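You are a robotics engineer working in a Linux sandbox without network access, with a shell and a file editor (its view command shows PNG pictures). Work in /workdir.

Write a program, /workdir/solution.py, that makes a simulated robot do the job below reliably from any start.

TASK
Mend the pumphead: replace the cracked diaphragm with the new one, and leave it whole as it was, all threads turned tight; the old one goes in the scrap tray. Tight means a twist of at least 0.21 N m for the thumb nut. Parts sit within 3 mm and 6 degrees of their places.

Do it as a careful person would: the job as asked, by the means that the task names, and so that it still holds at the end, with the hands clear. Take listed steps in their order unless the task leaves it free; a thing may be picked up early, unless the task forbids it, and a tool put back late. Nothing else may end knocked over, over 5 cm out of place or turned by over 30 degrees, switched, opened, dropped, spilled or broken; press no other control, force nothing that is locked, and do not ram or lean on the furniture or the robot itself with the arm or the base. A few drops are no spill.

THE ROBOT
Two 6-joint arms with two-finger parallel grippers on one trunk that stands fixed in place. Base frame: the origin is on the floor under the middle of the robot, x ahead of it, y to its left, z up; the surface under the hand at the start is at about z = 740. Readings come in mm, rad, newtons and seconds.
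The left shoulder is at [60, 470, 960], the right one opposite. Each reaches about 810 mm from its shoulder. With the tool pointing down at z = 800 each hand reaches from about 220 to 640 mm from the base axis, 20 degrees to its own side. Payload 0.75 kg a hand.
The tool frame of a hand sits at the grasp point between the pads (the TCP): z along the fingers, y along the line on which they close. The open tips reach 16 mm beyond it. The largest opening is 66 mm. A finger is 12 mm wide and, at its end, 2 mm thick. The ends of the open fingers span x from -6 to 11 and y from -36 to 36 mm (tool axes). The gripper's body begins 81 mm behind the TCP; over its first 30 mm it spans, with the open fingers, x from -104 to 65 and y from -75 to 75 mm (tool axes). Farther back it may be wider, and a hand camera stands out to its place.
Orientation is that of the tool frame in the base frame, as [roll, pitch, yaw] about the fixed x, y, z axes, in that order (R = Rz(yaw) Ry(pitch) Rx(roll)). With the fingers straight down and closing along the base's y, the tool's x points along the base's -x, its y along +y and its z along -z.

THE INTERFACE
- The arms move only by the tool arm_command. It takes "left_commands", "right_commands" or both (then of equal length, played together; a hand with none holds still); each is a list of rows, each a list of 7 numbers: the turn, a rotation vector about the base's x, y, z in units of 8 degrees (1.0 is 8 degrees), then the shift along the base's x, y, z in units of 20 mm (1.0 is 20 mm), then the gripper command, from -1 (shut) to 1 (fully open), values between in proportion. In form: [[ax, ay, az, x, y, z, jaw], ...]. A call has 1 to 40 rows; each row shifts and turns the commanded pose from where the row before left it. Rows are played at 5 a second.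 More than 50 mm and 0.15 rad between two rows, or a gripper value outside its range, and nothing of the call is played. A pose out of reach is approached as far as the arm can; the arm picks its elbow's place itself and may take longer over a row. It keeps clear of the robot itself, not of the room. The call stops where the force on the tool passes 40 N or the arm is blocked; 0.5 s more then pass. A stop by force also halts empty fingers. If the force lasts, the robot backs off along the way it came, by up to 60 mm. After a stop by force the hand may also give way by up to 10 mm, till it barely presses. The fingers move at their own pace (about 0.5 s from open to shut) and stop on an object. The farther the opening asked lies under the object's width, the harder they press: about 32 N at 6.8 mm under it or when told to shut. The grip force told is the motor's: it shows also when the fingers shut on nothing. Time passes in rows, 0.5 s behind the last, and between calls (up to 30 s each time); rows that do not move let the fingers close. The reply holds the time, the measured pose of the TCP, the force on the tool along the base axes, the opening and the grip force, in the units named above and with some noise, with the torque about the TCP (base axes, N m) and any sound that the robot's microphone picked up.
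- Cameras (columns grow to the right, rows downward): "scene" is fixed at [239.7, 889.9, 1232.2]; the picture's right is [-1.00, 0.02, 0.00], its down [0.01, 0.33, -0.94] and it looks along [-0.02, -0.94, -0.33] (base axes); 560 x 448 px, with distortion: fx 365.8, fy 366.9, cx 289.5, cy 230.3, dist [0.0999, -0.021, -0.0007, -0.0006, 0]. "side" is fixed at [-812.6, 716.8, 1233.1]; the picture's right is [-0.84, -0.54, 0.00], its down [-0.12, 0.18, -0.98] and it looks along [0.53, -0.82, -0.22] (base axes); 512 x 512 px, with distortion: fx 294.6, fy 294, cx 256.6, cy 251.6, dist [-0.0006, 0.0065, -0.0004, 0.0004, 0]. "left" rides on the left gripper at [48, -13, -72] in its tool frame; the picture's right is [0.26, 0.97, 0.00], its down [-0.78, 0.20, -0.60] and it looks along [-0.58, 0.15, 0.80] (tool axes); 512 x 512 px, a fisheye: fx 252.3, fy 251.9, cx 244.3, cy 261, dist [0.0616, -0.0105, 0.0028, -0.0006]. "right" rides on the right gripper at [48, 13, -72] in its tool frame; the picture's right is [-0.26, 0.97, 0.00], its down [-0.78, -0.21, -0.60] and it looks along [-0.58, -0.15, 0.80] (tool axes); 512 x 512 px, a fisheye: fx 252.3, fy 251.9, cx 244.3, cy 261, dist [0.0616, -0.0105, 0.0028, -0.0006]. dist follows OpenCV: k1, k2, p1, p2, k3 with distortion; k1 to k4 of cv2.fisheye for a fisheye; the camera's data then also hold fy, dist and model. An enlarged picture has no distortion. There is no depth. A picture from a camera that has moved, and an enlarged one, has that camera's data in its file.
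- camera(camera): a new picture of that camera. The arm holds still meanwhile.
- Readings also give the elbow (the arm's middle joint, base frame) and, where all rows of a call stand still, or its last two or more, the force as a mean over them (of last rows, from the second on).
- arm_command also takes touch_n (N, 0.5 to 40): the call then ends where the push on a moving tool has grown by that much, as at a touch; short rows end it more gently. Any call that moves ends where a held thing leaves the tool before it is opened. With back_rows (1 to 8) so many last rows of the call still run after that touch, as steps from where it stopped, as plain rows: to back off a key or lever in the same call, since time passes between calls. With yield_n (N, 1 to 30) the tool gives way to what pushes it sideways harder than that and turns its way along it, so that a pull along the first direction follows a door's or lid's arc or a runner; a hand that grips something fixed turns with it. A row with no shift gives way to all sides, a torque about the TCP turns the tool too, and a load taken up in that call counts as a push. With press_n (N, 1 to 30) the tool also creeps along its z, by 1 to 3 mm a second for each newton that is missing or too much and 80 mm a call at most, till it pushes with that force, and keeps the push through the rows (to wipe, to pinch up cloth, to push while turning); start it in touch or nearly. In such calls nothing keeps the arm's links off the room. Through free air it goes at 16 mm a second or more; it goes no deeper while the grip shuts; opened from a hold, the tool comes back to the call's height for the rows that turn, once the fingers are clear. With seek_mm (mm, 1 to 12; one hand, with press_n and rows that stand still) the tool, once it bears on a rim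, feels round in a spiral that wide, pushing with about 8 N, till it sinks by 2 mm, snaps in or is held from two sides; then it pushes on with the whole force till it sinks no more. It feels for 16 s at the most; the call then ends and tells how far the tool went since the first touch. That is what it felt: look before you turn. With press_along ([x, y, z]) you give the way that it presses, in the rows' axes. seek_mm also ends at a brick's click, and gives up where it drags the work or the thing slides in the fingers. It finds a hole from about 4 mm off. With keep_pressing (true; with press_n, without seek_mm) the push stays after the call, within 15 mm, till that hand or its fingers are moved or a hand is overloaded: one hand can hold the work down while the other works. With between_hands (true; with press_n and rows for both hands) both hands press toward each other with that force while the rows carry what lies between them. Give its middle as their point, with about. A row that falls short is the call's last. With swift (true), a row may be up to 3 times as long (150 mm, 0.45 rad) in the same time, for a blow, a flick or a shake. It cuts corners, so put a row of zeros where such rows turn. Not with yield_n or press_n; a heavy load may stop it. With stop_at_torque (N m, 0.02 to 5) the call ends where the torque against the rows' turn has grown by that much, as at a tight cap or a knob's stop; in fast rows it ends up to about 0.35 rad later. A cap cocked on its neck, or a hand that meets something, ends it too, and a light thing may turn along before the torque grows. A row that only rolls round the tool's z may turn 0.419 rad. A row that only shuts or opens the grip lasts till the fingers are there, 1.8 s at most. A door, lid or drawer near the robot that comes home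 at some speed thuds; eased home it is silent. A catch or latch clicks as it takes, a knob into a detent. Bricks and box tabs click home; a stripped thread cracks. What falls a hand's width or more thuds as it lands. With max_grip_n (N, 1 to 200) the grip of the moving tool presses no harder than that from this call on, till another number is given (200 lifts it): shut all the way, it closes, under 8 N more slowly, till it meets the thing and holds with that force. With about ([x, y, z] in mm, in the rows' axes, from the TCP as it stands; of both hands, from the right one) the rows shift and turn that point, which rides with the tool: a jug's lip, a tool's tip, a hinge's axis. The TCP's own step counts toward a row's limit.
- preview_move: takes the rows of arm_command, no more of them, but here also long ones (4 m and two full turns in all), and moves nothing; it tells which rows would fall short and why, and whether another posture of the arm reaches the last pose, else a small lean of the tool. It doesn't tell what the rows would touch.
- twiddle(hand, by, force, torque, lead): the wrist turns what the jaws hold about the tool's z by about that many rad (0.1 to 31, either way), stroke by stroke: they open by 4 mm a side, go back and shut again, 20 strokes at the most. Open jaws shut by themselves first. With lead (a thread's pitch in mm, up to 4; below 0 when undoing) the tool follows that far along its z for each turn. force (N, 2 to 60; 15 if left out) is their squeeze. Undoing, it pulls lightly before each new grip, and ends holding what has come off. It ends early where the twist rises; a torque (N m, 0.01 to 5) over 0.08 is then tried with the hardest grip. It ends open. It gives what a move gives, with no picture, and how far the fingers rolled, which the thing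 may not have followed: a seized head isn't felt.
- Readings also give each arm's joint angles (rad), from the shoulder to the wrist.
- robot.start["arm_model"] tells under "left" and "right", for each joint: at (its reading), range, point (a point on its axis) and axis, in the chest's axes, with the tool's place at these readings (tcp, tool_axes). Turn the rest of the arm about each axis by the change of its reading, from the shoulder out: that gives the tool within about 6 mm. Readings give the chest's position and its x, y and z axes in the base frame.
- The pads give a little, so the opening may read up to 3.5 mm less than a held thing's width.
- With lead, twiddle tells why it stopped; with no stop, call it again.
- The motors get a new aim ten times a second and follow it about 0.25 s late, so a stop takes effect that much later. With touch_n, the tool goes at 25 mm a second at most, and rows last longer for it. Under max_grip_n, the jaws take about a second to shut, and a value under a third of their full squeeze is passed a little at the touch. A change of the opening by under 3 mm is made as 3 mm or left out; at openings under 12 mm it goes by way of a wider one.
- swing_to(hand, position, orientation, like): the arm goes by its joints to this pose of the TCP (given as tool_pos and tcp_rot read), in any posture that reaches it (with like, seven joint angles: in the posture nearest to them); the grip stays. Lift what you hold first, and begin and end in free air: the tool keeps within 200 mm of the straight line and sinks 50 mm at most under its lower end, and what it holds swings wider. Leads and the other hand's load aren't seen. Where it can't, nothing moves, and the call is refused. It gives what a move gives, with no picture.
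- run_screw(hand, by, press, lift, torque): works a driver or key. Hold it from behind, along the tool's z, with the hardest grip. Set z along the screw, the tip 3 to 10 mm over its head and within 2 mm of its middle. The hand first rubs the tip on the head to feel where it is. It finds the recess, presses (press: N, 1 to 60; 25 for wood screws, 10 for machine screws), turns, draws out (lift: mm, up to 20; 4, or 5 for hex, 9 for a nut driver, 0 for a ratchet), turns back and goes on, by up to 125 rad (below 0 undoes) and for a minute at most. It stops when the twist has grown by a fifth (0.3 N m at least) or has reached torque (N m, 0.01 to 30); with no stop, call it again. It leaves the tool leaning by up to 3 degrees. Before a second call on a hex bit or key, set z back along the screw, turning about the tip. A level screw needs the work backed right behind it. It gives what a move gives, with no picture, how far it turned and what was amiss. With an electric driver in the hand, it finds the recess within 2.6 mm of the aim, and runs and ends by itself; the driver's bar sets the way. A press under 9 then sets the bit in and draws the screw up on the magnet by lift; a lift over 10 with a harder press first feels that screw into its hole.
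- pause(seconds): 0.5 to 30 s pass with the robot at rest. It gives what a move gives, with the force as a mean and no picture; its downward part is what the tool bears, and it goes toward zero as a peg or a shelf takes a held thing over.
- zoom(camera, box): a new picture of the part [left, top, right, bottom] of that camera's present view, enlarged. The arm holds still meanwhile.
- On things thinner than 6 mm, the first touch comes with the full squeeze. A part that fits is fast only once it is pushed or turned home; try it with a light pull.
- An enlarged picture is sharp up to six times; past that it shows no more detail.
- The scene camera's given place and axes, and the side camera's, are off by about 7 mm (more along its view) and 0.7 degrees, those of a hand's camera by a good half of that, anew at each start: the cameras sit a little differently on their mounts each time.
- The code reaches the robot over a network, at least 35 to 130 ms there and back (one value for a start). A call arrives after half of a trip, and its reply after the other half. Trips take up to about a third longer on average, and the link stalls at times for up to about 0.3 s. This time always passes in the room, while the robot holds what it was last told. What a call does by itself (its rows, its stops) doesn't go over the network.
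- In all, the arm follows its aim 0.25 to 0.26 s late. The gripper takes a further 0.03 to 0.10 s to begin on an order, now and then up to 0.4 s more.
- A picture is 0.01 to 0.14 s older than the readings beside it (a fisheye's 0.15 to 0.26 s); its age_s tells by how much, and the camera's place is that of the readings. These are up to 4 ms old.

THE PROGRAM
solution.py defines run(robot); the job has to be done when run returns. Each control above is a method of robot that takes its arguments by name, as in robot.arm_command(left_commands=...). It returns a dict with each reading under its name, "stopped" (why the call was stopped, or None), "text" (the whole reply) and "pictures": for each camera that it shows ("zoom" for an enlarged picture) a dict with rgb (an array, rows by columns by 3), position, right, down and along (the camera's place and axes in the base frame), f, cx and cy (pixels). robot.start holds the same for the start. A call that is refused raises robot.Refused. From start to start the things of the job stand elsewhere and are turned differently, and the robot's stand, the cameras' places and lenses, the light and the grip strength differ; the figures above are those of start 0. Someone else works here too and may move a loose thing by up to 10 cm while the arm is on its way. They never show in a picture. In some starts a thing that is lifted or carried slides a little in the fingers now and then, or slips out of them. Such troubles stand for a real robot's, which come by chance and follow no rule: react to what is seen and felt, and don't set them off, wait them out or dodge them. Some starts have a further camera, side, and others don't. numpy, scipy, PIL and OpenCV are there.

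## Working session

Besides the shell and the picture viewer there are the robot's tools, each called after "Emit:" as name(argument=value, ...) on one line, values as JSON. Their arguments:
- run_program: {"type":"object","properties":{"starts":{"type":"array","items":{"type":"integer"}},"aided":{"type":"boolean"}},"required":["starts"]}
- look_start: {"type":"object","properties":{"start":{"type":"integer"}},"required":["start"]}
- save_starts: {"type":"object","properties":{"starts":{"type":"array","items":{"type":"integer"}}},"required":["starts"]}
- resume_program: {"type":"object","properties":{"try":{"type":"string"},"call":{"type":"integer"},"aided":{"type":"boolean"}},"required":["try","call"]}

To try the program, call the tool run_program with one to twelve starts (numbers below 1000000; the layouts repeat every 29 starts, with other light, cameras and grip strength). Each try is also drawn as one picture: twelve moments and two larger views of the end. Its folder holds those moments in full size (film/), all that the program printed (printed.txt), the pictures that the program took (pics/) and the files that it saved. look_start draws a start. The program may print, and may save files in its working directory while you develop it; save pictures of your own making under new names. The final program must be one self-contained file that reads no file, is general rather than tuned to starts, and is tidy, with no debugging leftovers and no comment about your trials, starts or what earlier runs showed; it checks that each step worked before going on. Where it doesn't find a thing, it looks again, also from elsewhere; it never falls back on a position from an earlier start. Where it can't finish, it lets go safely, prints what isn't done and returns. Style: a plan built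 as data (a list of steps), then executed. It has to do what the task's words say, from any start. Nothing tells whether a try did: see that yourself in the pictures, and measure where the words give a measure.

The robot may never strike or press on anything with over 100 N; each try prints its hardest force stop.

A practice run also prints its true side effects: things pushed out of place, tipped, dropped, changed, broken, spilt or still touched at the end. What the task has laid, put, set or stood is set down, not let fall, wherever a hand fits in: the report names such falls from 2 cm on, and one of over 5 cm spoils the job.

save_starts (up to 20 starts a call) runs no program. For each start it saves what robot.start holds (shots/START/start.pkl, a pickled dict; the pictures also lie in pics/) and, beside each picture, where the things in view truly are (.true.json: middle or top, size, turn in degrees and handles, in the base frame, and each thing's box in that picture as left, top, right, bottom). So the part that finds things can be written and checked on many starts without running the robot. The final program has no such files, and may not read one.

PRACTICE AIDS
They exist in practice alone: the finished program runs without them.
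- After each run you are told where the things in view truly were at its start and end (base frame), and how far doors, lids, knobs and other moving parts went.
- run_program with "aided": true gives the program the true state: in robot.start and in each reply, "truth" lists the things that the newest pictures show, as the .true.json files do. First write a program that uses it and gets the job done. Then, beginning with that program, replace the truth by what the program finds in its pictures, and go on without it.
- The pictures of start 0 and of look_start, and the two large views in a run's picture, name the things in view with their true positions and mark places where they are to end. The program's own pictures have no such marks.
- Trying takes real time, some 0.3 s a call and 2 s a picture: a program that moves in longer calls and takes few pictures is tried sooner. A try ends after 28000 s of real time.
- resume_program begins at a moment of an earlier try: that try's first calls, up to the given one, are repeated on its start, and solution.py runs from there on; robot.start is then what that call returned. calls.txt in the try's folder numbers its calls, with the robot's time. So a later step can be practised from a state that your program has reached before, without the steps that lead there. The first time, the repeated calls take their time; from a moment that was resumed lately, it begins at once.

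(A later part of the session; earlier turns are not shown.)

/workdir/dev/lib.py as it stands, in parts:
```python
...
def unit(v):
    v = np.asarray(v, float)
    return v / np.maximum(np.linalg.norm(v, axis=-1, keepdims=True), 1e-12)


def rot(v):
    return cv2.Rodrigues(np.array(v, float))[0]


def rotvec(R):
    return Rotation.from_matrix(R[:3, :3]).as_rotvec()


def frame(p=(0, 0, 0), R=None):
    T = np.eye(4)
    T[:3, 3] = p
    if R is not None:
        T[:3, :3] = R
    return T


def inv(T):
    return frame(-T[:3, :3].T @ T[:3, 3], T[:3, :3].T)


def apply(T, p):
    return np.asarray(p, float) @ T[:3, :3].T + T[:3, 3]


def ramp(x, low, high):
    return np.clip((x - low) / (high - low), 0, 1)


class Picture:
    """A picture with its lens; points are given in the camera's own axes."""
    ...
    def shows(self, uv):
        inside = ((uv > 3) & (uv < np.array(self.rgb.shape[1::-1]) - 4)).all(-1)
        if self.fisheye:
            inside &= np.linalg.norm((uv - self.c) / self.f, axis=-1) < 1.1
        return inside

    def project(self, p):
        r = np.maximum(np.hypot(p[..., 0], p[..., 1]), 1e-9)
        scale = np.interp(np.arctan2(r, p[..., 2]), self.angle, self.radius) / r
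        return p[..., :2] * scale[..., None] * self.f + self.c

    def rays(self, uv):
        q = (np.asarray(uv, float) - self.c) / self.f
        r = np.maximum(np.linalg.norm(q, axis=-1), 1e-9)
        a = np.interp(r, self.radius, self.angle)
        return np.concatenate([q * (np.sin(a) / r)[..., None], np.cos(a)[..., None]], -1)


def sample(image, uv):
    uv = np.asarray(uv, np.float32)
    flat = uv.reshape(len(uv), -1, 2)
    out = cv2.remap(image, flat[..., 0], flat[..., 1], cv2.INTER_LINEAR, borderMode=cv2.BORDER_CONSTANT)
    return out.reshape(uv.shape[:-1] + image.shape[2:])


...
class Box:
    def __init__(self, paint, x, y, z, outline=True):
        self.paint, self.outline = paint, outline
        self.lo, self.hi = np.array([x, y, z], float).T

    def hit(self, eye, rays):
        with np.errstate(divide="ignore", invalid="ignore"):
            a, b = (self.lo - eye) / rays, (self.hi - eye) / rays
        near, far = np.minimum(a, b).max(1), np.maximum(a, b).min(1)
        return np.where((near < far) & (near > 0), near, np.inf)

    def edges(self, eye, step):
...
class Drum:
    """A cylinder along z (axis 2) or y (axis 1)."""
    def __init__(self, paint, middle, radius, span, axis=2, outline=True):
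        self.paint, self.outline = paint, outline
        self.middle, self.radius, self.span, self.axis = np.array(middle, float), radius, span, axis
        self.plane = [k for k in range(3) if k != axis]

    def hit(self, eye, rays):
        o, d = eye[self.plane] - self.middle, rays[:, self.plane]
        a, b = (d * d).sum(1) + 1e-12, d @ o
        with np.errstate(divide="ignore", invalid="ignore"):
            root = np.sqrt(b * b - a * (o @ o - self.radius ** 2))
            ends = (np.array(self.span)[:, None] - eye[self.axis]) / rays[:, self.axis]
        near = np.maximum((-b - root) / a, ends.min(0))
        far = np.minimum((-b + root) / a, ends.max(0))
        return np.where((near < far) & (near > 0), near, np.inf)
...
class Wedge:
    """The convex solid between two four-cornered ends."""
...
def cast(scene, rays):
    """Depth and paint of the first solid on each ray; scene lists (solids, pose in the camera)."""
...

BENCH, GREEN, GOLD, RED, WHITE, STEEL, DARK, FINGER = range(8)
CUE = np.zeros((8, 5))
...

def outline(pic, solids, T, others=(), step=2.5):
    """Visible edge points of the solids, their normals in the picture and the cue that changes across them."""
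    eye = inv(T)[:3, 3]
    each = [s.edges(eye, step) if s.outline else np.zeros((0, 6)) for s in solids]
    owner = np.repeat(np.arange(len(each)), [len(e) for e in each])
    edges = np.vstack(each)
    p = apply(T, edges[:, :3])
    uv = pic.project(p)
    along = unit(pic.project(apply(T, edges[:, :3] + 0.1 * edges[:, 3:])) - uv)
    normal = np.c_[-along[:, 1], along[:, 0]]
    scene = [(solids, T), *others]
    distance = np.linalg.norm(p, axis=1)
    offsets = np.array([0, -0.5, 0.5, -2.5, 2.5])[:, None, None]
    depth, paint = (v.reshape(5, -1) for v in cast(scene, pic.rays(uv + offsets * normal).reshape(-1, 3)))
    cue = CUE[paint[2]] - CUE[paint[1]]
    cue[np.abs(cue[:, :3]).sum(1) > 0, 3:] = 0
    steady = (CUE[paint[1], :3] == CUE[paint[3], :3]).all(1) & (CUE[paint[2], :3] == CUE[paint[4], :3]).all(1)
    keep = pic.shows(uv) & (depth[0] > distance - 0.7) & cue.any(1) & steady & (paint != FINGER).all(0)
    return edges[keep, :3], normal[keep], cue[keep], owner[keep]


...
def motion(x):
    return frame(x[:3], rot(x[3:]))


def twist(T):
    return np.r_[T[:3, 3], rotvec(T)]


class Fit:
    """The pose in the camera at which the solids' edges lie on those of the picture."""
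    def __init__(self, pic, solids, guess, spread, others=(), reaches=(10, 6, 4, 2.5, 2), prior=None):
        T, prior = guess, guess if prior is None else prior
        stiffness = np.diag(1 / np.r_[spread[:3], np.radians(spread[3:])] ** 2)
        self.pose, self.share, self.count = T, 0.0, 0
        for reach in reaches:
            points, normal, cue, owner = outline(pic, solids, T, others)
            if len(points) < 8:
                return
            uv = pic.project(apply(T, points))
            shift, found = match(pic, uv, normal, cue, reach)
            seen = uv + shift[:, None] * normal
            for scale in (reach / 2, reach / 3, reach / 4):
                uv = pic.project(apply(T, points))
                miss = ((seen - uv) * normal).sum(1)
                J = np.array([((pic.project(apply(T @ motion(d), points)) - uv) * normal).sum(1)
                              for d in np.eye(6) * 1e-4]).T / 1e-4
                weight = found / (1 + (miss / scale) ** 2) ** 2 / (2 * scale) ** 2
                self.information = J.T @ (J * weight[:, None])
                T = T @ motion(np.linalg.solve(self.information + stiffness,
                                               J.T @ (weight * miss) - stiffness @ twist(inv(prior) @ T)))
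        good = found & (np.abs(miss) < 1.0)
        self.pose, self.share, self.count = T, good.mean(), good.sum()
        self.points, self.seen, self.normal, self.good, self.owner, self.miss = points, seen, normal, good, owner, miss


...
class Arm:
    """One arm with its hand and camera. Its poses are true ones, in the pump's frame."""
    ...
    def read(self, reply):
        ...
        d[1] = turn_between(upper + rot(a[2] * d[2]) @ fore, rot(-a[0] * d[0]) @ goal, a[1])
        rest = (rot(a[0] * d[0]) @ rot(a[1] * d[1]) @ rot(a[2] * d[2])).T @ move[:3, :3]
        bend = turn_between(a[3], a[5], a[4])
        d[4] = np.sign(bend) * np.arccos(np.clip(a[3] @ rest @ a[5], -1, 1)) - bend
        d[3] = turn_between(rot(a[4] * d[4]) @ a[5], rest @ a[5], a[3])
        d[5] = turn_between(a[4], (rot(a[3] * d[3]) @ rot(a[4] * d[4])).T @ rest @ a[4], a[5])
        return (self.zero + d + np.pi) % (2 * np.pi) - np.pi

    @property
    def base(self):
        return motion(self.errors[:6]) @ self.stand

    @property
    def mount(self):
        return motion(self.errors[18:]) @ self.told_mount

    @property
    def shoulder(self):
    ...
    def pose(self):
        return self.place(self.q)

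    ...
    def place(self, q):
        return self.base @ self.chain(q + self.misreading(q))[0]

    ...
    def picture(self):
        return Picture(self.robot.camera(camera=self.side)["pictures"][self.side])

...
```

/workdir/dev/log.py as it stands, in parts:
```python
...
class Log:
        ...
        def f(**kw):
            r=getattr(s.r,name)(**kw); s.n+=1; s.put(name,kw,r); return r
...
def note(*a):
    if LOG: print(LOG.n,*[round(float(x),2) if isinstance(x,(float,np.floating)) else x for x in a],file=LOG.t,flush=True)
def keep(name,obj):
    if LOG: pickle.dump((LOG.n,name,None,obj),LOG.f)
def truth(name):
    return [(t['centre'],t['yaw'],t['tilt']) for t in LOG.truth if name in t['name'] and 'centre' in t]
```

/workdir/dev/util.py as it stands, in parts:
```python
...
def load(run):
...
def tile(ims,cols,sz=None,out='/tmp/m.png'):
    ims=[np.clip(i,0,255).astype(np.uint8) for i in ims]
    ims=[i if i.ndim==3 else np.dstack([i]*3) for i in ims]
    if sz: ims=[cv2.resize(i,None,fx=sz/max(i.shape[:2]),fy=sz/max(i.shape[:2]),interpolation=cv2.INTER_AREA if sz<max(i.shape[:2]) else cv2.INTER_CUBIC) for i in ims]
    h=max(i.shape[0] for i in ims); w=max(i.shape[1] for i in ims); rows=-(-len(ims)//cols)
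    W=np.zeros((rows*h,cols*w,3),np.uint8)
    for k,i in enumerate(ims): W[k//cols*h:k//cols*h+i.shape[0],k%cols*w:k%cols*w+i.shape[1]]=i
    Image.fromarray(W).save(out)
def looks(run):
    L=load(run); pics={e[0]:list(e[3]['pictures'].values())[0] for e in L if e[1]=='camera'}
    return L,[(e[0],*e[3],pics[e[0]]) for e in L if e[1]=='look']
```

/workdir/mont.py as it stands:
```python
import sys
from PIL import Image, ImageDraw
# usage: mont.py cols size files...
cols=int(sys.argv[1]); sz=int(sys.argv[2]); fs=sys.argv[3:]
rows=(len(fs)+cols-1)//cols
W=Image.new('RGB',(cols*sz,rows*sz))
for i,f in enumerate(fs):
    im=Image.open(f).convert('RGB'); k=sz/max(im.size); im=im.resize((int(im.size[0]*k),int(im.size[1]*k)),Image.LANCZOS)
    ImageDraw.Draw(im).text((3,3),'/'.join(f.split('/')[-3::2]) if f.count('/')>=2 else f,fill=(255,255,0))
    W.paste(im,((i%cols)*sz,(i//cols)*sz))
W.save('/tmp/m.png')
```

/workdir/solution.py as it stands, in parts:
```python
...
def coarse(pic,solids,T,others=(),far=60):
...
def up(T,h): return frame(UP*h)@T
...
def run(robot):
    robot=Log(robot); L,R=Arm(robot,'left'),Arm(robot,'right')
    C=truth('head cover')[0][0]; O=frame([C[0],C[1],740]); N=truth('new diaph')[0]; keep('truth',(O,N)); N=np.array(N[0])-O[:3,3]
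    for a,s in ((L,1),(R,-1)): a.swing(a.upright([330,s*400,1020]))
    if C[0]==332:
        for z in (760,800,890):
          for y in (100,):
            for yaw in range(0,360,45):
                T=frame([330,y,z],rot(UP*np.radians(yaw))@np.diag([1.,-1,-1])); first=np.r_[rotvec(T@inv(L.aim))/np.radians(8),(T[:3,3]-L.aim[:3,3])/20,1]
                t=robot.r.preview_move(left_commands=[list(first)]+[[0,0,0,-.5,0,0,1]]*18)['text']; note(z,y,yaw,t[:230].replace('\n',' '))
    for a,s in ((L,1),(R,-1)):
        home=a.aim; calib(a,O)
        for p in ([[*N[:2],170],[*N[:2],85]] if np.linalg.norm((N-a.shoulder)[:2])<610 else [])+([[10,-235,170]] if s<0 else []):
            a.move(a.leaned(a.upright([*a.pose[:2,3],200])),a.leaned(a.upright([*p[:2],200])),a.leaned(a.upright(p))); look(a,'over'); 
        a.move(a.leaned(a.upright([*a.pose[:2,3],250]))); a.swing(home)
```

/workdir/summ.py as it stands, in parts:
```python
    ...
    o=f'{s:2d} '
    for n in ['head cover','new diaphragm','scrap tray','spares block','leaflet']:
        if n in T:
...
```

```bash
cd /workdir/dev; python3 - <<'E'
s=open('vis.py').read()
a=s.index("BENCH, GREEN, GOLD"); b=s.index("def outline")
s=s[:a]+'''# A paint is what it adds to each cue of a picture: green, gold, red, light and dark.
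BENCH, GREEN, GOLD, GOLD_TOP, RED, WHITE, WHITE_TOP, STEEL, DARK, FINGER = range(10)
CUE = np.zeros((10, 5))
CUE[GREEN, 0] = CUE[GOLD, 1] = CUE[GOLD_TOP, 1] = CUE[RED, 2] = CUE[DARK, 4] = 1
CUE[[GOLD_TOP, WHITE, WHITE_TOP], 3] = 4, 5, 13


'''+s[b:]
open('vis.py','w').write(s)
E
cat > things.py <<'E'


# ---------------------------------------------------------------- the things
# Lengths are in mm. The pump's frame has its origin on the bench under the head, z up and the motor toward -y.

UP = np.array([0.0, 0.0, 1.0])
STUDS, STUD_TOP = (39, -39), 139.0


def ring(cue, middle, height, inner, outer, count=12):
    """Pairs of points between which a cue drops, round a circle."""
    spokes = [np.array([np.cos(a), np.sin(a)]) for a in np.linspace(0, 2 * np.pi, count, endpoint=False)]
    return [(cue, height, middle + inner * spoke, middle + outer * spoke) for spoke in spokes]


def border(cue, half, height, inward, outward):
    """Pairs of points between which a cue drops, round a rectangle."""
    pairs = []
    for out in np.vstack([np.eye(2), -np.eye(2)]):
        for along in (-0.7, -0.25, 0.25, 0.7):
            edge = (out + along * out[::-1]) * half
            pairs.append((cue, height, edge - inward * out, edge + outward * out))
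    return pairs


@dataclass
class Shape:
    solids: list
    contrasts: list
    turns: int = 1
    rests: tuple = (np.eye(4),)


def diaphragm(side, top, cue):
    solids = [Drum(side, (0, 0), 24, (10, 13)), Drum(side, (0, 0), 10, (13, 24.9)), Drum(top, (0, 0), 10, (24.9, 25))]
    tipped = [frame(UP * 12.3, rot(0.46 * np.array([np.cos(a), np.sin(a), 0]))) @ frame(UP * -12.5)
              for a in np.arange(8) * np.pi / 4]
    return Shape(solids, ring(cue, (0, 0), 12, 17, 30, 16), rests=(np.eye(4), *tipped))


PUMP = [Box(GREEN, (-50, 50), (-140, 60), (6, 10)), Box(GREEN, (-37.8, 37.8), (-51.8, 51.8), (10, 76.6)),
        Box(STEEL, (-34, 34), (-52, 52), (78, 94)), Box(STEEL, (-38.2, -38), (-35.5, 35.5), (26.2, 56.6)),
        Box(RED, (-34.2, -34), (-3, 3), (78.7, 93.2)), Drum(STEEL, (0, 48), 37, (-134, -52), 1, outline=False),
        *[Drum(STEEL, (0, y), 4, (94, STUD_TOP)) for y in STUDS]]
PLATE = Shape([Box(WHITE, (-28, 28), (-52, 52), (0, 20)), Box(RED, (-28.2, -28), (-3, 3), (0.5, 19.5)),
               *[Drum(GOLD, (0, y), 8, (20, 20.2)) for y in (15, -15)]],
              ring(1, (0, 15), 20, 3, 14, 8) + ring(1, (0, -15), 20, 3, 14, 8) + border(3, (28, 52), 12, 10, 12)[::2], 12)
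COVER = Shape([Box(GREEN, (-28, 28), (-52, 52), (0.3, 16)), Box(RED, (-28.2, -28), (-3, 3), (0.5, 15.5)),
               Drum(GOLD, (0, 8), 4.3, (52, 72), 1), Drum(GOLD, (0, 8), 4.3, (-72, -52), 1)],
              border(0, (28, 52), 8, 7, 14) + ring(1, (0, 63), 8, 0, 16, 4) + ring(1, (0, -63), 8, 0, 16, 4), 12)
NUT = Shape([Drum(GOLD, (0, 0), 9, (0, 6.2)), Drum(GOLD, (0, 0), 14.6, (6.2, 16.9)),
             Drum(GOLD_TOP, (0, 0), 14.6, (16.9, 17))], ring(1, (0, 0), 12, 9, 22))
OLD_DIAPHRAGM, NEW_DIAPHRAGM = diaphragm(GOLD, GOLD_TOP, 1), diaphragm(WHITE, WHITE_TOP, 3)
TRAY = Shape([Box(RED, (-60, 60), (-50, 50), (0, 25))], border(2, (60, 50), 15, 10, 16), 12)
WHOLE_PUMP = Shape(PUMP + [solid.moved(place) for shape, place in
                           [(PLATE, UP * 94), (COVER, UP * 114), *[(NUT, np.array([0, y, 130])) for y in STUDS]]
                           for solid in shape.solids],
                   [pair for y in STUDS for pair in
                    ring(1, (0, y), 143, 9, 23, 8) + [(0, 136, np.array([x, 0]), np.array([0, y])) for x in (-14, 0, 14)]],
                   18, (np.eye(4), frame(R=rot(UP * np.pi))))


def fingers(opening, paint=FINGER):
    """The hand as its camera sees it, in the tool's frame."""
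    top = -40 if paint == DARK else -60
    tip = np.array([[-1.1, 0.05, 16], [8.8, 0.05, 16], [8.8, 1.8, 16], [-1.1, 1.8, 16]])
    flare = np.array([[-19.4, 5.3, -56], [11.3, 5.3, -56], [11.3, 24.2, -56], [-19.4, 24.2, -56]]) / 56
    corners = np.vstack([tip, tip + (16 - top) * flare]) + [0, opening / 2, 0]
    solids = [Box(FINGER, (-104, 30), (-75, 75), (-111, -75))]
    for side in (-1, 1):
        span = sorted(side * (opening / 2 + np.array([3, 28])))
        solids += [Wedge(paint, corners * [1, side, 1]), Drum(FINGER, (19, -52), 12.5, span, 1)]
    return solids


CELL = 2.5
GRID = np.dstack(np.meshgrid(*[np.arange(-180, 181) * CELL] * 2, indexing="ij"))


class View:
    """A hand camera's picture, with where the camera was and what of the hand is in its way."""

    def __init__(self, pic, camera, hand):
        self.pic, self.camera, self.hand = pic, camera, hand

    @functools.cached_property
    def clear(self):
        uv = np.dstack(np.meshgrid(*[np.arange(0, n, 4) + 1.5 for n in self.pic.rgb.shape[1::-1]]))
        depth = cast(self.hand, self.pic.rays(uv).reshape(-1, 3))[0].reshape(uv.shape[:2])
        clear = ndimage.binary_erosion(np.isinf(depth) & self.pic.shows(uv))
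        return np.kron(clear, np.ones((4, 4), np.float32))

    def pixels(self, places, height):
        return self.pic.project(apply(inv(self.camera), np.insert(places, 2, height, axis=-1)))

    def fit(self, solids, guess, spread, others=(), **options):
        back = inv(self.camera)
        fit = Fit(self.pic, solids, back @ guess, spread, self.hand + [(s, back @ T) for s, T in others], **options)
        fit.place = self.camera @ fit.pose
        return fit

    def candidates(self, shape, floor=0.0):
        """Places and turns on the floor at which the picture has the shape's contrasts, the best first."""
        grid, maps = GRID + self.camera[:2, 3], {}
        for cue, height in {pair[:2] for pair in shape.contrasts}:
            uv = self.pixels(grid, floor + height)
            values = sample(self.pic.cues[..., cue], uv) * (12 if cue == 3 else 1.3)
            maps[cue, height] = np.pad(np.where(sample(self.clear, uv) > 0.5, values, np.nan), 45, constant_values=np.nan)
        scores, turns = [], [rot(UP * np.pi * k / shape.turns) for k in range(shape.turns)]
        for R in turns:
            total = 0
            for cue, height, *pair in shape.contrasts:
                inner, outer = (maps[cue, height][i:i + len(grid), j:j + len(grid)]
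                                for i, j in np.rint(np.array(pair) @ R[:2, :2].T / CELL).astype(int) + 45)
                total = total + np.nan_to_num(np.clip(inner - outer, -1, 1))
            scores.append(cv2.GaussianBlur(total / len(shape.contrasts), (0, 0), 1))
        best, turn = np.max(scores, 0), np.argmax(scores, 0)
        peaks = sorted(zip(*np.nonzero((best == ndimage.maximum_filter(best, 15)) & (best > 0.5))), key=lambda p: -best[p])
        return [frame([*grid[p], floor], turns[turn[p]]) for p in peaks[:6]]

    def search(self, shape, floor=0.0, others=(), allowed=lambda place: True):
        """Every good fit of the shape lying on the floor, the best first."""
        found = []
        for T in filter(allowed, self.candidates(shape, floor)):
            fits = [self.fit(shape.solids, T @ rest, (8, 8, 3, 1.5, 1.5, 6), others) for rest in shape.rests]
            found.append(max(fits, key=lambda fit: fit.share))
        return sorted((fit for fit in found if fit.share > 0.55 and fit.count > 20), key=lambda fit: -fit.share)

    def bare_bench(self, known):
        """The cells of the grid that show plain bench, unbroken from cells known to be bench."""
        edges = ndimage.gaussian_gradient_magnitude(self.pic.light, 1.2)
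        plain = (edges < 0.012) & (self.pic.chroma < 0.12) & (self.pic.light > -0.6) & (self.clear > 0)
        plain = ndimage.binary_erosion(ndimage.binary_closing(plain), iterations=2).astype(np.float32)
        patches = ndimage.label(ndimage.binary_opening(sample(plain, self.pixels(GRID, 0)) > 0.5, iterations=3))[0]
        touching = np.bincount(patches[known], minlength=patches.max() + 1) > 30
        return touching[patches] & (patches > 0)
E
python3 - <<'E'
s=open('/workdir/dev/vis.py').read()
s=s.replace('''        self.lo, self.hi = np.array([x, y, z], float).T
''','''        self.lo, self.hi = np.array([x, y, z], float).T

    def moved(self, by):
        return Box(self.paint, *np.c_[self.lo + by, self.hi + by], self.outline)

    def distance(self, p):
        return np.linalg.norm(np.maximum(np.maximum(self.lo - p, p - self.hi), 0), axis=-1)
''')
s=s.replace('''        self.plane = [k for k in range(3) if k != axis]
''','''        self.plane = [k for k in range(3) if k != axis]

    def moved(self, by):
        return Drum(self.paint, self.middle + by[self.plane], self.radius, self.span + by[self.axis], self.axis, self.outline)

    def distance(self, p):
        out = np.linalg.norm(p[..., self.plane] - self.middle, axis=-1) - self.radius
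        beyond = np.maximum(self.span[0] - p[..., self.axis], p[..., self.axis] - self.span[1])
        return np.hypot(np.maximum(out, 0), np.maximum(beyond, 0))
''')
open('/workdir/dev/vis.py','w').write(s)
E
cat > head.py <<'E'
"""Mends the pump head: takes it apart, swaps the cracked diaphragm for the new one and builds it up again."""

import functools
import itertools
from dataclasses import dataclass

import cv2
import numpy as np
from scipy import ndimage
from scipy.optimize import least_squares
from scipy.spatial import ConvexHull
from scipy.spatial.transform import Rotation
E
cat head.py vis.py things.py arm.py > lib.py
cat > t21.py <<'E'
from util import *
from lib import *
import time,json
np.set_printoptions(precision=1,suppress=True,linewidth=200)
D=np.r_[1,1,1,57.3,57.3,57.3]
class R_: pass
for s in range(29):
    r=R_(); r.start=pickle.load(open(f'../shots/{s}/start.pkl','rb')); out=[]; t=time.time()
    for side in ('left','right'):
        a=Arm(r,side); V=View(Picture(r.start['pictures'][side]),a.pose@a.mount,[(fingers(66),inv(a.mount))]); o=[]
        for T in V.candidates(WHOLE_PUMP,740):
            fs=[V.fit(WHOLE_PUMP.solids,T@rest,(20,20,20,4,4,8),reaches=(14,10,8,6,4,2.5,2)) for rest in WHOLE_PUMP.rests]; fs.sort(key=lambda f:-f.share); f=fs[0]
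            o.append(f'{f.share:.2f}/{fs[1].share:.2f} {(twist(f.place)*D)[[0,1,2,5]].astype(int)}')
        out.append(' ; '.join(o))
    print(s,' || '.join(out),round(time.time()-t,1))
E
python3 t21.py
```

```text
0  ||  0.5
1  || 0.87/0.68 [312  13 739  -2] ; 0.17/0.14 [ 302    3  738 -134] ; 0.11/0.11 [286 -24 734 -87] 1.8
2 0.78/0.60 [382  40 725  -2] || 0.81/0.56 [368  23 736   0] 1.4
3  ||  0.4
4  ||  0.4
5  ||  0.4
6  || 0.18/0.16 [394 -39 731 151] 0.9
7  ||  0.4
8  ||  0.4
9  || 0.74/0.61 [420 -19 742   3] 0.9
10 0.82/0.65 [369 129 733  -1] ; 0.22/0.21 [366 204 733  10] || 0.75/0.62 [374 110 731   4] 1.8
11  ||  0.4
12  ||  0.4
13  || 0.78/0.68 [368 -30 745   0] 0.9
14  || 0.80/0.53 [384  25 739   2] 0.9
15  || 0.79/0.63 [439 -83 729  -3] ; 0.17/0.13 [ 404 -133  728  -77] 1.4
16  ||  0.4
17 0.84/0.69 [372 -47 742   0] || 0.74/0.54 [377 -54 735  -1] 1.3
18  ||  0.4
19  ||  0.4
20 0.80/0.71 [340  30 737   2] ; 0.14/0.14 [312  32 737 125] ; 0.13/0.13 [298  -8 739  79] ; 0.18/0.16 [299  72 739 -93] || 0.88/0.66 [329  23 748  -4] ; 0.13/0.13 [ 311   10  745 -139] ; 0.14/0.14 [295 -13 745 -91] 3.5
21  ||  0.4
22  || 0.79/0.59 [481 -63 753   0] 0.8
23 0.91/0.75 [397  66 734   4] ; 0.17/0.16 [354 106 734  91] || 0.77/0.62 [368  66 735   4] 1.7
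24  ||  0.4
25 0.85/0.65 [390 100 753   3] ; 0.19/0.19 [ 381  176  746 -158] ; 0.17/0.16 [366 108 747 125] ; 0.14/0.14 [353 136 745  85] ||  2.2
26  || 0.74/0.59 [411 -36 739   1] 0.8
27 0.82/0.63 [373   2 745  -2] || 0.75/0.57 [384  33 745  -2] 1.3
28 0.87/0.68 [306   5 743   0] || 0.82/0.55 [342   8 738   1] 1.3
```

```bash
cd /workdir; python3 mont.py 4 380 shots/{0,3,8,11}/pics/000_{left,right}.png
```

```text
(no output)
```

View /tmp/m.png

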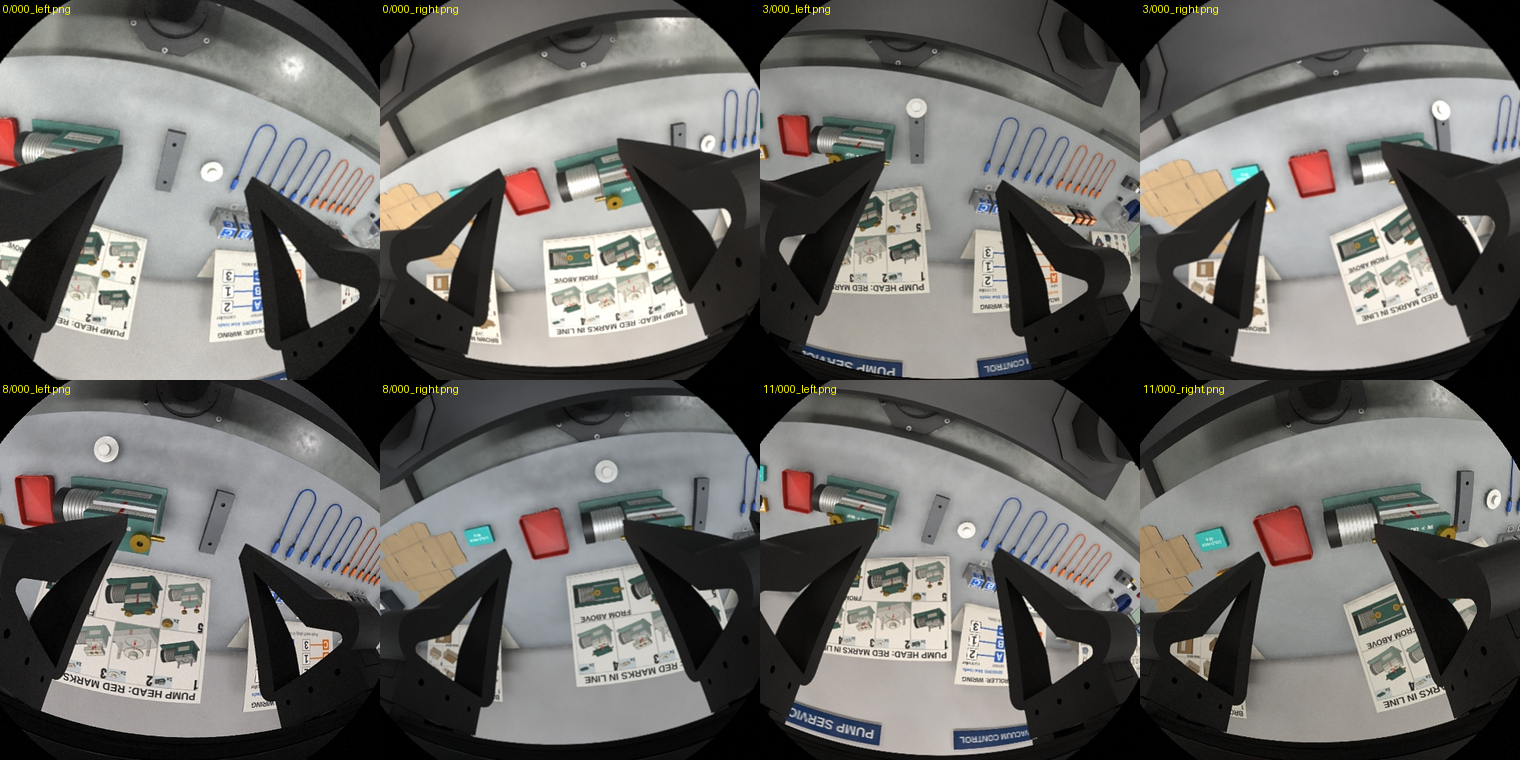

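```bash
cd /workdir/dev; cat > t21.py <<'E'
from util import *
from lib import *
import time,json
np.set_printoptions(precision=1,suppress=True,linewidth=200)
D=np.r_[1,1,1,57.3,57.3,57.3]
def view(k): return View(Picture(k[-1]),k[3]@k[4],[(fingers(k[5]),inv(k[4]))])
def sh(f,c=12.5): return f'{f.share:.2f}/{f.count} {np.rint(apply(f.place,[0,0,c])).astype(int)} t{np.degrees(np.arccos(f.place[2,2])):.0f}'
ims=[]
d=Box(0,(-50,50),(-140,60),(0,1)).distance(np.insert(GRID,2,0,axis=-1)); known=(d>15)&(d<50)
for s in (1,22,15,3,26,27,4):
    L,K=looks(f'013_start{s}'); O,N=[e[3] for e in L if e[1]=='truth'][0]; print(s,N[0]-O[:3,3],N[2]); free=0; o=[]; o2=[]
    for i,k in enumerate(K):
        if i==0 or K[i-1][2]!=k[2]: continue
        V=view(k); o.append(','.join(sh(f) for f in V.search(NEW_DIAPHRAGM,others=[(WHOLE_PUMP.solids,np.eye(4))]))); free=free+V.bare_bench(known)
        if s in(22,3): o2.append(','.join(sh(f) for f in V.search(TRAY,others=[(WHOLE_PUMP.solids,np.eye(4))])))
    print('  ',' | '.join(o)); ims.append(np.minimum(free,4)*60)
    if o2: print('  tray',' | '.join(o2))
tile(ims,4)
L,K=looks('012*')
for k in K:
    if k[0]>185 and k[1] not in('cover at','cover gripped','plate at','plate gripped'):
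        V=view(k); print(k[1],[(n,sh(f,0)) for n,S in (('nut',NUT),('cov',COVER),('pl',PLATE),('new',NEW_DIAPHRAGM),('old',OLD_DIAPHRAGM)) for f in V.search(S)])
E
time python3 t21.py
```

```text
1 [-59. 284.  12.] 0
   0.77/92 [-62 287  13] t1 |  | 0.68/82 [-59 285  12] t1 |  | 1.00/141 [-60 284  14] t1 | 0.92/113 [-59 284  14] t0 | 0.75/85 [-64 291  14] t1 |  |  |  | 
22 [-111.   66.   12.] 0
    | 0.74/96 [-113   66   14] t1 | 0.74/96 [-112   67   15] t1 | 0.56/69 [-111   67   15] t0 | 0.59/83 [-112   67   15] t0 | 0.84/103 [-112   68   14] t1,0.57/50 [  17 -326   15] t26 |  |  |  |  | 0.60/84 [-112   65   18] t1 | 0.85/104 [-112   65   14] t1 | 
  tray 0.72/102 [  14 -241    7] t1 |  |  |  | 0.64/86 [  20 -240    8] t2 |  |  | 0.68/69 [   2 -223   11] t0,0.55/69 [  12 -238    9] t0 | 0.85/167 [  11 -235    9] t2 | 0.76/117 [  15 -241    7] t2 |  |  | 0.89/157 [  10 -236   11] t0
15 [ 24. 117.  12.] 26
   0.59/84 [ 25 119  14] t26 | 0.99/139 [ 24 118  16] t25 |  | 0.86/108 [ 25 117  14] t25 | 0.94/125 [ 24 118  15] t25 | 0.85/109 [ 25 118  14] t26 |  | 0.64/69 [ 22 117  15] t26 |  | 0.76/96 [ 24 117  14] t26 | 
3 [-103.  106.   13.] 28
   0.76/90 [-108  102   12] t26 | 0.63/74 [-102  107   13] t27 | 0.89/127 [-104  106   13] t27 | 0.72/87 [-103  105   12] t26 | 0.98/129 [-103  105   13] t26 | 0.86/112 [-104  106   13] t26 | 0.70/77 [-106  109   14] t27 | 0.56/68 [280  52  10] t26 |  |  | 0.61/59 [234  46  10] t26
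  tray  | 0.92/147 [  13 -242    8] t2 |  |  |  |  |  | 0.60/86 [  11 -234   13] t0 | 0.91/160 [  10 -236   12] t0 | 0.76/144 [  16 -239    5] t1 | 0.91/160 [  10 -236   11] t1
26 [-13. 163.  12.] 25
   0.73/103 [-11 164  14] t27 |  | 0.84/117 [-14 164  13] t27 | 0.87/107 [-14 164  12] t26 | 0.93/114 [-12 164  11] t25 | 0.63/74 [-13 163  11] t26 | 0.56/50 [-11 172  11] t26 | 0.75/109 [-14 162  14] t27 |  |  | 
27 [ 54. 154.  12.] 26
    | 0.66/75 [ 55 156  13] t26 |  |  | 0.69/82 [ 54 155  11] t26 |  |  | 0.71/82 [ 56 157  13] t26,0.58/65 [  89 -430   11] t26 |  | 0.65/64 [ 59 160   7] t27 | 
4 [-117.  102.   12.] 0
   1.00/129 [-116  103   13] t1 | 1.00/132 [-117  103   14] t1 | 0.95/122 [-118  101   13] t1 | 1.00/128 [-117  102   13] t1 | 1.00/140 [-118  103   15] t1 |  | 0.96/138 [-129    9   13] t26 | 1.00/134 [-132    9   15] t26 |  | 1.00/144 [-128   10   14] t26 | 
nut parked [('nut', '0.70/63 [-115  260   -2] t0')]
cover [('old', '0.80/35 [  79 -372   -5] t26')]
cover up [('old', '0.80/43 [  76 -373   -5] t27')]
cover high []
cover over bench []
cover parked [('cov', '0.88/149 [-120   23    0] t0')]
plate [('cov', '0.98/167 [-120   23    0] t1'), ('old', '0.81/43 [  77 -371   -4] t26')]
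plate up [('cov', '0.98/180 [-120   21   -1] t0'), ('old', '0.81/44 [  78 -378   -6] t27')]
plate high [('cov', '0.85/157 [-120   22   -1] t0')]
plate over bench []
plate parked []
open [('cov', '0.80/97 [-119   24   -4] t1')]
open [('cov', '0.94/168 [-119   21    1] t1'), ('old', '0.83/44 [  80 -382   -5] t26')]
open [('old', '0.75/41 [  77 -377   -7] t26')]
dia at [('cov', '1.00/140 [-120   22   -1] t1'), ('new', '0.69/75 [ -14 -321   -1] t26'), ('old', '0.66/49 [  78 -379   -6] t26')]
dia up [('cov', '0.97/153 [-121   24   -4] t1'), ('old', '0.81/42 [  74 -360   -6] t26')]
dia high [('cov', '0.93/170 [-120   23   -3] t0')]
real	1m54.136s
user	2m3.755s
sys	0m0.515s
```

View /tmp/m.png

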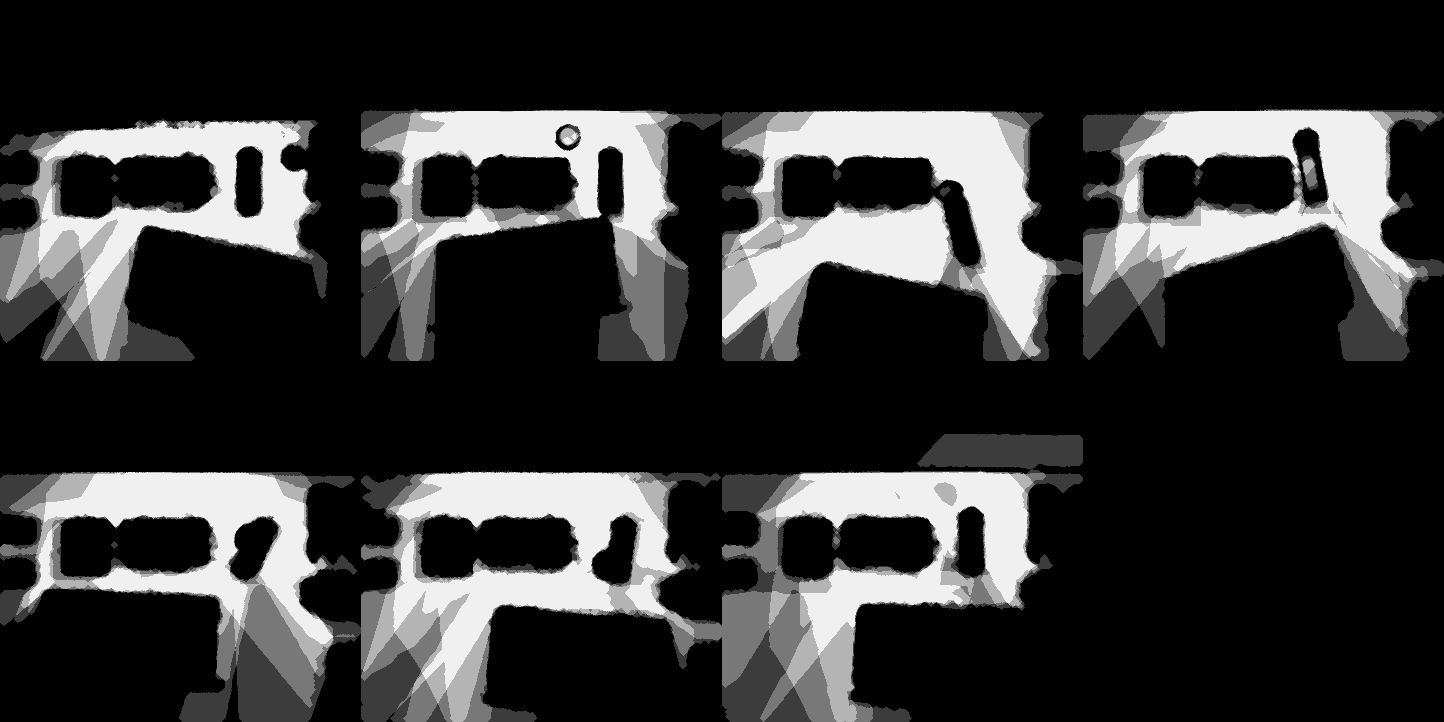

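```bash
cd /workdir/dev; cat > arm.py <<'E'


# ---------------------------------------------------------------- the arms

JOINTS = [0, 1, 3, 4, 5, 6]
STRETCH = 600.0
DECK_FRONT, DECK_TOP = 188.0, 858.0
TRAVEL_HEIGHT = 192.0
JERK = np.array([0.8, 1.5, 2.0, 1.5, 2.0, 2.0]) * 1e-3
# How far off they may be: the arm's stand, its joints' zeros, their bend under load and the camera's mount.
ERROR_SPREAD = np.r_[40, 40, 5, np.radians([0.5, 0.5, 8]), np.radians([0.1, 1, 1, 3, 2.5, 2]),
                     1e-6, 4e-3, 5e-3, 8e-3, 8e-3, 1e-6, 3, 3, 4, np.radians([0.3, 0.3, 0.3])]


class Trouble(Exception):
    """A step did not come out as it should."""


def require(condition, complaint):
    if not condition:
        raise Trouble(complaint)


def turn_between(a, b, axis):
    return np.arctan2(np.cross(a, b) @ axis, a @ b - (a @ axis) * (b @ axis))


class Arm:
    """One arm with its hand and camera. Its poses are true ones, in the frame that the pump had at first."""

    def __init__(self, robot, side):
        self.robot, self.side = robot, side
        model = robot.start["arm_model"][side]
        chest = np.array(robot.start["chest position"])
        self.zero = np.array(model["at"])[JOINTS]
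        self.limits = np.array(model["range"])[JOINTS]
        self.pivots = np.array(model["point"])[JOINTS] + chest
        self.axes = unit(np.array(model["axis"])[JOINTS])
        self.tool = frame(model["tcp"] + chest, rot(rotvec(np.array(model["tool_axes"]).T)))
        self.hand_length = np.linalg.norm(self.tool[:3, 3] - self.pivots[4])
        self.read(robot.start)
        self.aim = self.chain(self.q)[0]
        self.lead = np.zeros((2, 6))
        self.jaw = 1.0
        self.told_mount = inv(self.aim) @ Picture(robot.start["pictures"][side]).told
        self.stand = frame(-UP * BENCH_HEIGHT)
        self.errors = np.zeros(len(ERROR_SPREAD))
        self.pump_views, self.finger_views = [], []
        self.outward = np.sign(self.pivots[1, 1])
        self.home = inv(self.stand) @ self.upright([330, 400 * self.outward, 290])
        self.at_home = False
        self.part = self.held = None

    def read(self, reply):
        told = frame(reply[f"{self.side}_tool_pos"],
                     Rotation.from_euler("xyz", reply[f"{self.side}_tcp_rot"]).as_matrix())
        self.q = self.unchain(told)
        self.opening = reply[f"{self.side}_grip_width"]
        self.torque = -told[:3, 2] @ reply[f"{self.side}_wrist_torque"]
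        self.force = reply[f"{self.side}_contact_force"]  # dev
        return reply

    def chain(self, q):
        """The tool's pose and the joints' pivots and axes at these readings, in the base frame."""
        T, pivots, axes = np.eye(4), [], []
        for pivot, axis, angle in zip(self.pivots, self.axes, q - self.zero):
            pivots.append(apply(T, pivot))
            axes.append(T[:3, :3] @ axis)
            R = rot(axis * angle)
            T = T @ frame(pivot - R @ pivot, R)
        return T @ self.tool, np.array(pivots), np.array(axes)

    def unchain(self, T):
        """The readings at which the tool has this pose in the base frame, elbow up."""
        a, (_, shoulder, elbow, _, wrist, _) = self.axes, self.pivots
        move = T @ inv(self.tool)
        goal, upper, fore = apply(move, wrist) - shoulder, elbow - shoulder, wrist - elbow
        cosine = (goal @ goal - upper @ upper - fore @ fore) / (2 * np.sqrt((upper @ upper) * (fore @ fore)))
        d = np.zeros(6)
        d[2] = np.arccos(np.clip(cosine, -1, 1)) - turn_between(upper, fore, a[2])
        d[0] = turn_between(wrist - shoulder, goal, a[0])
        d[1] = turn_between(upper + rot(a[2] * d[2]) @ fore, rot(-a[0] * d[0]) @ goal, a[1])
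        rest = (rot(a[0] * d[0]) @ rot(a[1] * d[1]) @ rot(a[2] * d[2])).T @ move[:3, :3]
        bend = turn_between(a[3], a[5], a[4])
        d[4] = np.sign(bend) * np.arccos(np.clip(a[3] @ rest @ a[5], -1, 1)) - bend
        d[3] = turn_between(rot(a[4] * d[4]) @ a[5], rest @ a[5], a[3])
        d[5] = turn_between(a[4], (rot(a[3] * d[3]) @ rot(a[4] * d[4])).T @ rest @ a[4], a[5])
        return (self.zero + d + np.pi) % (2 * np.pi) - np.pi

    @property
    def base(self):
        return motion(self.errors[:6]) @ self.stand

    @property
    def mount(self):
        return motion(self.errors[18:]) @ self.told_mount

    @property
    def shoulder(self):
        return apply(self.base, self.pivots[1])

    @property
    def pose(self):
        return self.place(self.q)

    def load(self, q):
        """About the torque that the arm's weight puts on each joint."""
        T, pivots, axes = self.chain(q)
        lumps = (np.array([pivots[1], pivots[2], pivots[4]]) + [pivots[2], pivots[4], T[:3, 3]]) / 2
        levers = np.array([(lumps[first:] - pivot).sum(0) for first, pivot in zip((0, 0, 1, 2, 2, 2), pivots)])
        return 0.008 * (levers[:, 0] * axes[:, 1] - levers[:, 1] * axes[:, 0])

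    def misreading(self, q):
        """How far the joints truly are from their readings: an offset, and a bend under load."""
        return self.errors[6:12] + self.errors[12:18] * self.load(q)

    def softness(self, q):
        """How far each joint sags from its aim, and the play that friction leaves to either side of that."""
        load = self.load(q)[1]
        return np.array([[0, 1.5 + 2.45 * load, 7.5, 0, 0, 0], [2.0, 3 + 1.7 * load, 9, 3.5, 4, 2]]) * 1e-3

    def place(self, q):
        return self.base @ self.chain(q + self.misreading(q))[0]

    def joints_for(self, T):
        true = self.unchain(inv(self.base) @ T)
        return true - self.misreading(true - self.misreading(true))

    def distance(self, T):
        return np.linalg.norm((T[:3, 3] - self.shoulder)[:2])

    def stretch(self, T):
        return np.linalg.norm(T[:3, 3] - self.hand_length * T[:3, 2] - self.shoulder)

    def reaches(self, T, opening):
        """Whether the joints allow the pose, with the hand clear of the robot's own deck."""
        if self.stretch(T) > STRETCH:
            return False
        q = self.joints_for(T)
        x, _, z = apply(self.chain(q)[0], hand_points(opening)).T
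        return not ((x < DECK_FRONT) & (z < DECK_TOP)).any() and (np.abs(q - self.limits.mean(1))
                                                                  < np.ptp(self.limits, axis=1) / 2 - 0.14).all()

    def upright(self, position, roll=0.0):
        """The pose with the fingers down at a place; at no roll, the camera is on the shoulder's side."""
        x = rot(UP * roll) @ unit((self.shoulder - position) * [1, 1, 0])
        return frame(position, np.array([x, np.cross(-UP, x), -UP]).T)

    def leaned(self, T, limit=STRETCH - 12):
        """The pose, leaning about the fingers' pads toward the shoulder just as far as the arm's reach needs."""
        pads = apply(T, UP * 11)
        step = frame(pads, rot(unit(np.cross(UP, self.shoulder - pads)) * np.radians(0.25))) @ frame(-pads)
        for _ in range(200):
            if self.stretch(T) < limit:
                break
            T = step @ T
        return T

    def lookout(self, position, roll=0.0):
        """A pose high over a place, or as near to that as the arm gets."""
        away = (position - self.shoulder) * [1, 1, 0]
        return self.leaned(self.upright(position + unit(away) * np.clip(np.linalg.norm(away), 260, 620) - away, roll), 580)

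    def calibrate(self):
        """Fit the arm's and the camera's errors to all sightings of the pump and of the fingers."""
        def misfit(x):
            self.errors = x * ERROR_SPREAD
            mount = self.mount
            return np.concatenate([x] + [w @ twist(self.place(q) @ mount @ T) for q, T, w in self.pump_views]
                                  + [w @ twist(mount @ T) for T, w in self.finger_views])

        misfit(least_squares(misfit, self.errors / ERROR_SPREAD, loss="soft_l1", f_scale=3, max_nfev=25).x)

    def look(self, check_mount=False):
        self.read(self.robot.pause(seconds=0.5))
        pic = Picture(self.robot.camera(camera=self.side)["pictures"][self.side])
        if check_mount:
            shifts = [np.zeros(3)] if self.finger_views else np.vstack([np.zeros(3), 5 * np.eye(3), -5 * np.eye(3)])
            fit = best_fit(Fit(pic, fingers(self.opening, DARK), inv(self.mount) @ frame(shift), (4, 4, 4, 0.3, 0.3, 0.3),
                               reaches=(14, 10, 6, 4, 2), prior=inv(self.mount)) for shift in shifts)
            if fit.share > 0.8:
                self.finger_views.append((fit.pose, fit.trust(0.3, 0.001)))
                self.calibrate()
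            note("fingers", self.side, fit.share)  # dev
        keep("look", (WHO(), self.side, self.pose, self.mount, self.opening))  # dev
        return View(pic, self.pose @ self.mount, [(fingers(self.opening), inv(self.mount))])

    def play(self, rows, **options):
        for first in range(0, len(rows), 40):
            commands = [[float(v) for v in (*row, self.jaw)] for row in rows[first:first + 40]]
            reply = self.read(self.robot.arm_command(**{f"{self.side}_commands": commands}, **options))
            if reply["stopped"] or "out of reach" in reply["text"]:
                self.aim = self.chain(self.q)[0]
                raise Trouble(reply["stopped"] or f"the {self.side} arm fell short")

    def send(self, aims):
        """Lead the robot's aim through these joint readings."""
        rows = []
        for aim in aims:
            T = self.chain(aim)[0]
            row = np.r_[rotvec(T @ inv(self.aim)) / np.radians(8), (T[:3, 3] - self.aim[:3, 3]) / 20]
            parts = int(max(np.linalg.norm(row[:3]) / 1.05, np.linalg.norm(row[3:]) / 2.4)) + 1
            rows += [row / parts] * parts
            self.aim = T
        self.at_home = False
        self.play(rows)

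    def follow(self, path, gain=1.0):
        """Go through joint readings, each joint's aim leading by its play, and come to rest in the middle of it."""
        before, aims = self.q, []
        for q in path:
            way = np.sign(q - before) * ramp(np.abs(q - before), 1e-4, 4e-4)
            sag, play = self.softness(q)
            middle = q - sag + (self.lead[0] - self.lead[1]) / 2
            aims.append(middle + gain * way * (play + self.lead.mean(0)))
            before = q
        self.send(aims + [aims[-1], middle])

    def move(self, *goals, step=20.0):
        """Go along straight lines through the goals; the wrist rolls within its range."""
        T, q, path = self.pose, self.q, []
        for goal in goals:
            end = self.joints_for(goal)
            count = int(max(np.linalg.norm(goal[:3, 3] - T[:3, 3]) / step, abs(end[5] - q[5]) / 0.13,
                            np.linalg.norm(goal[:3, 2] - T[:3, 2]) / 0.06)) + 1
            for t in np.linspace(0, 1, count + 1)[1:]:
                between = T + t * (goal - T)
                z = unit(between[:3, 2])
                x = unit(np.cross(T[:3, 1], z))
                joints = self.joints_for(frame(between[:3, 3], np.array([x, np.cross(z, x), z]).T))
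                path.append(np.r_[joints[:5], q[5] + t * (end[5] - q[5])])
            T, q = goal, end
        self.follow(path)

    def aloft(self, T):
        return self.leaned(raised(T, max(TRAVEL_HEIGHT - T[2, 3], 0)))

    def travel(self, goal):
        """Go to a pose over the top of everything, unless it is close by."""
        here = self.pose
        near = np.linalg.norm((goal - here)[:2, 3]) < 15 and abs(self.joints_for(goal)[5] - self.q[5]) < 0.2
        self.move(*([] if near else [self.aloft(here), self.aloft(goal)]), goal)

    def go_home(self):
        """Swing aside; from then on, the robot's aim is known exactly."""
        if not self.at_home:
            if self.pose[2, 3] < TRAVEL_HEIGHT + 50:
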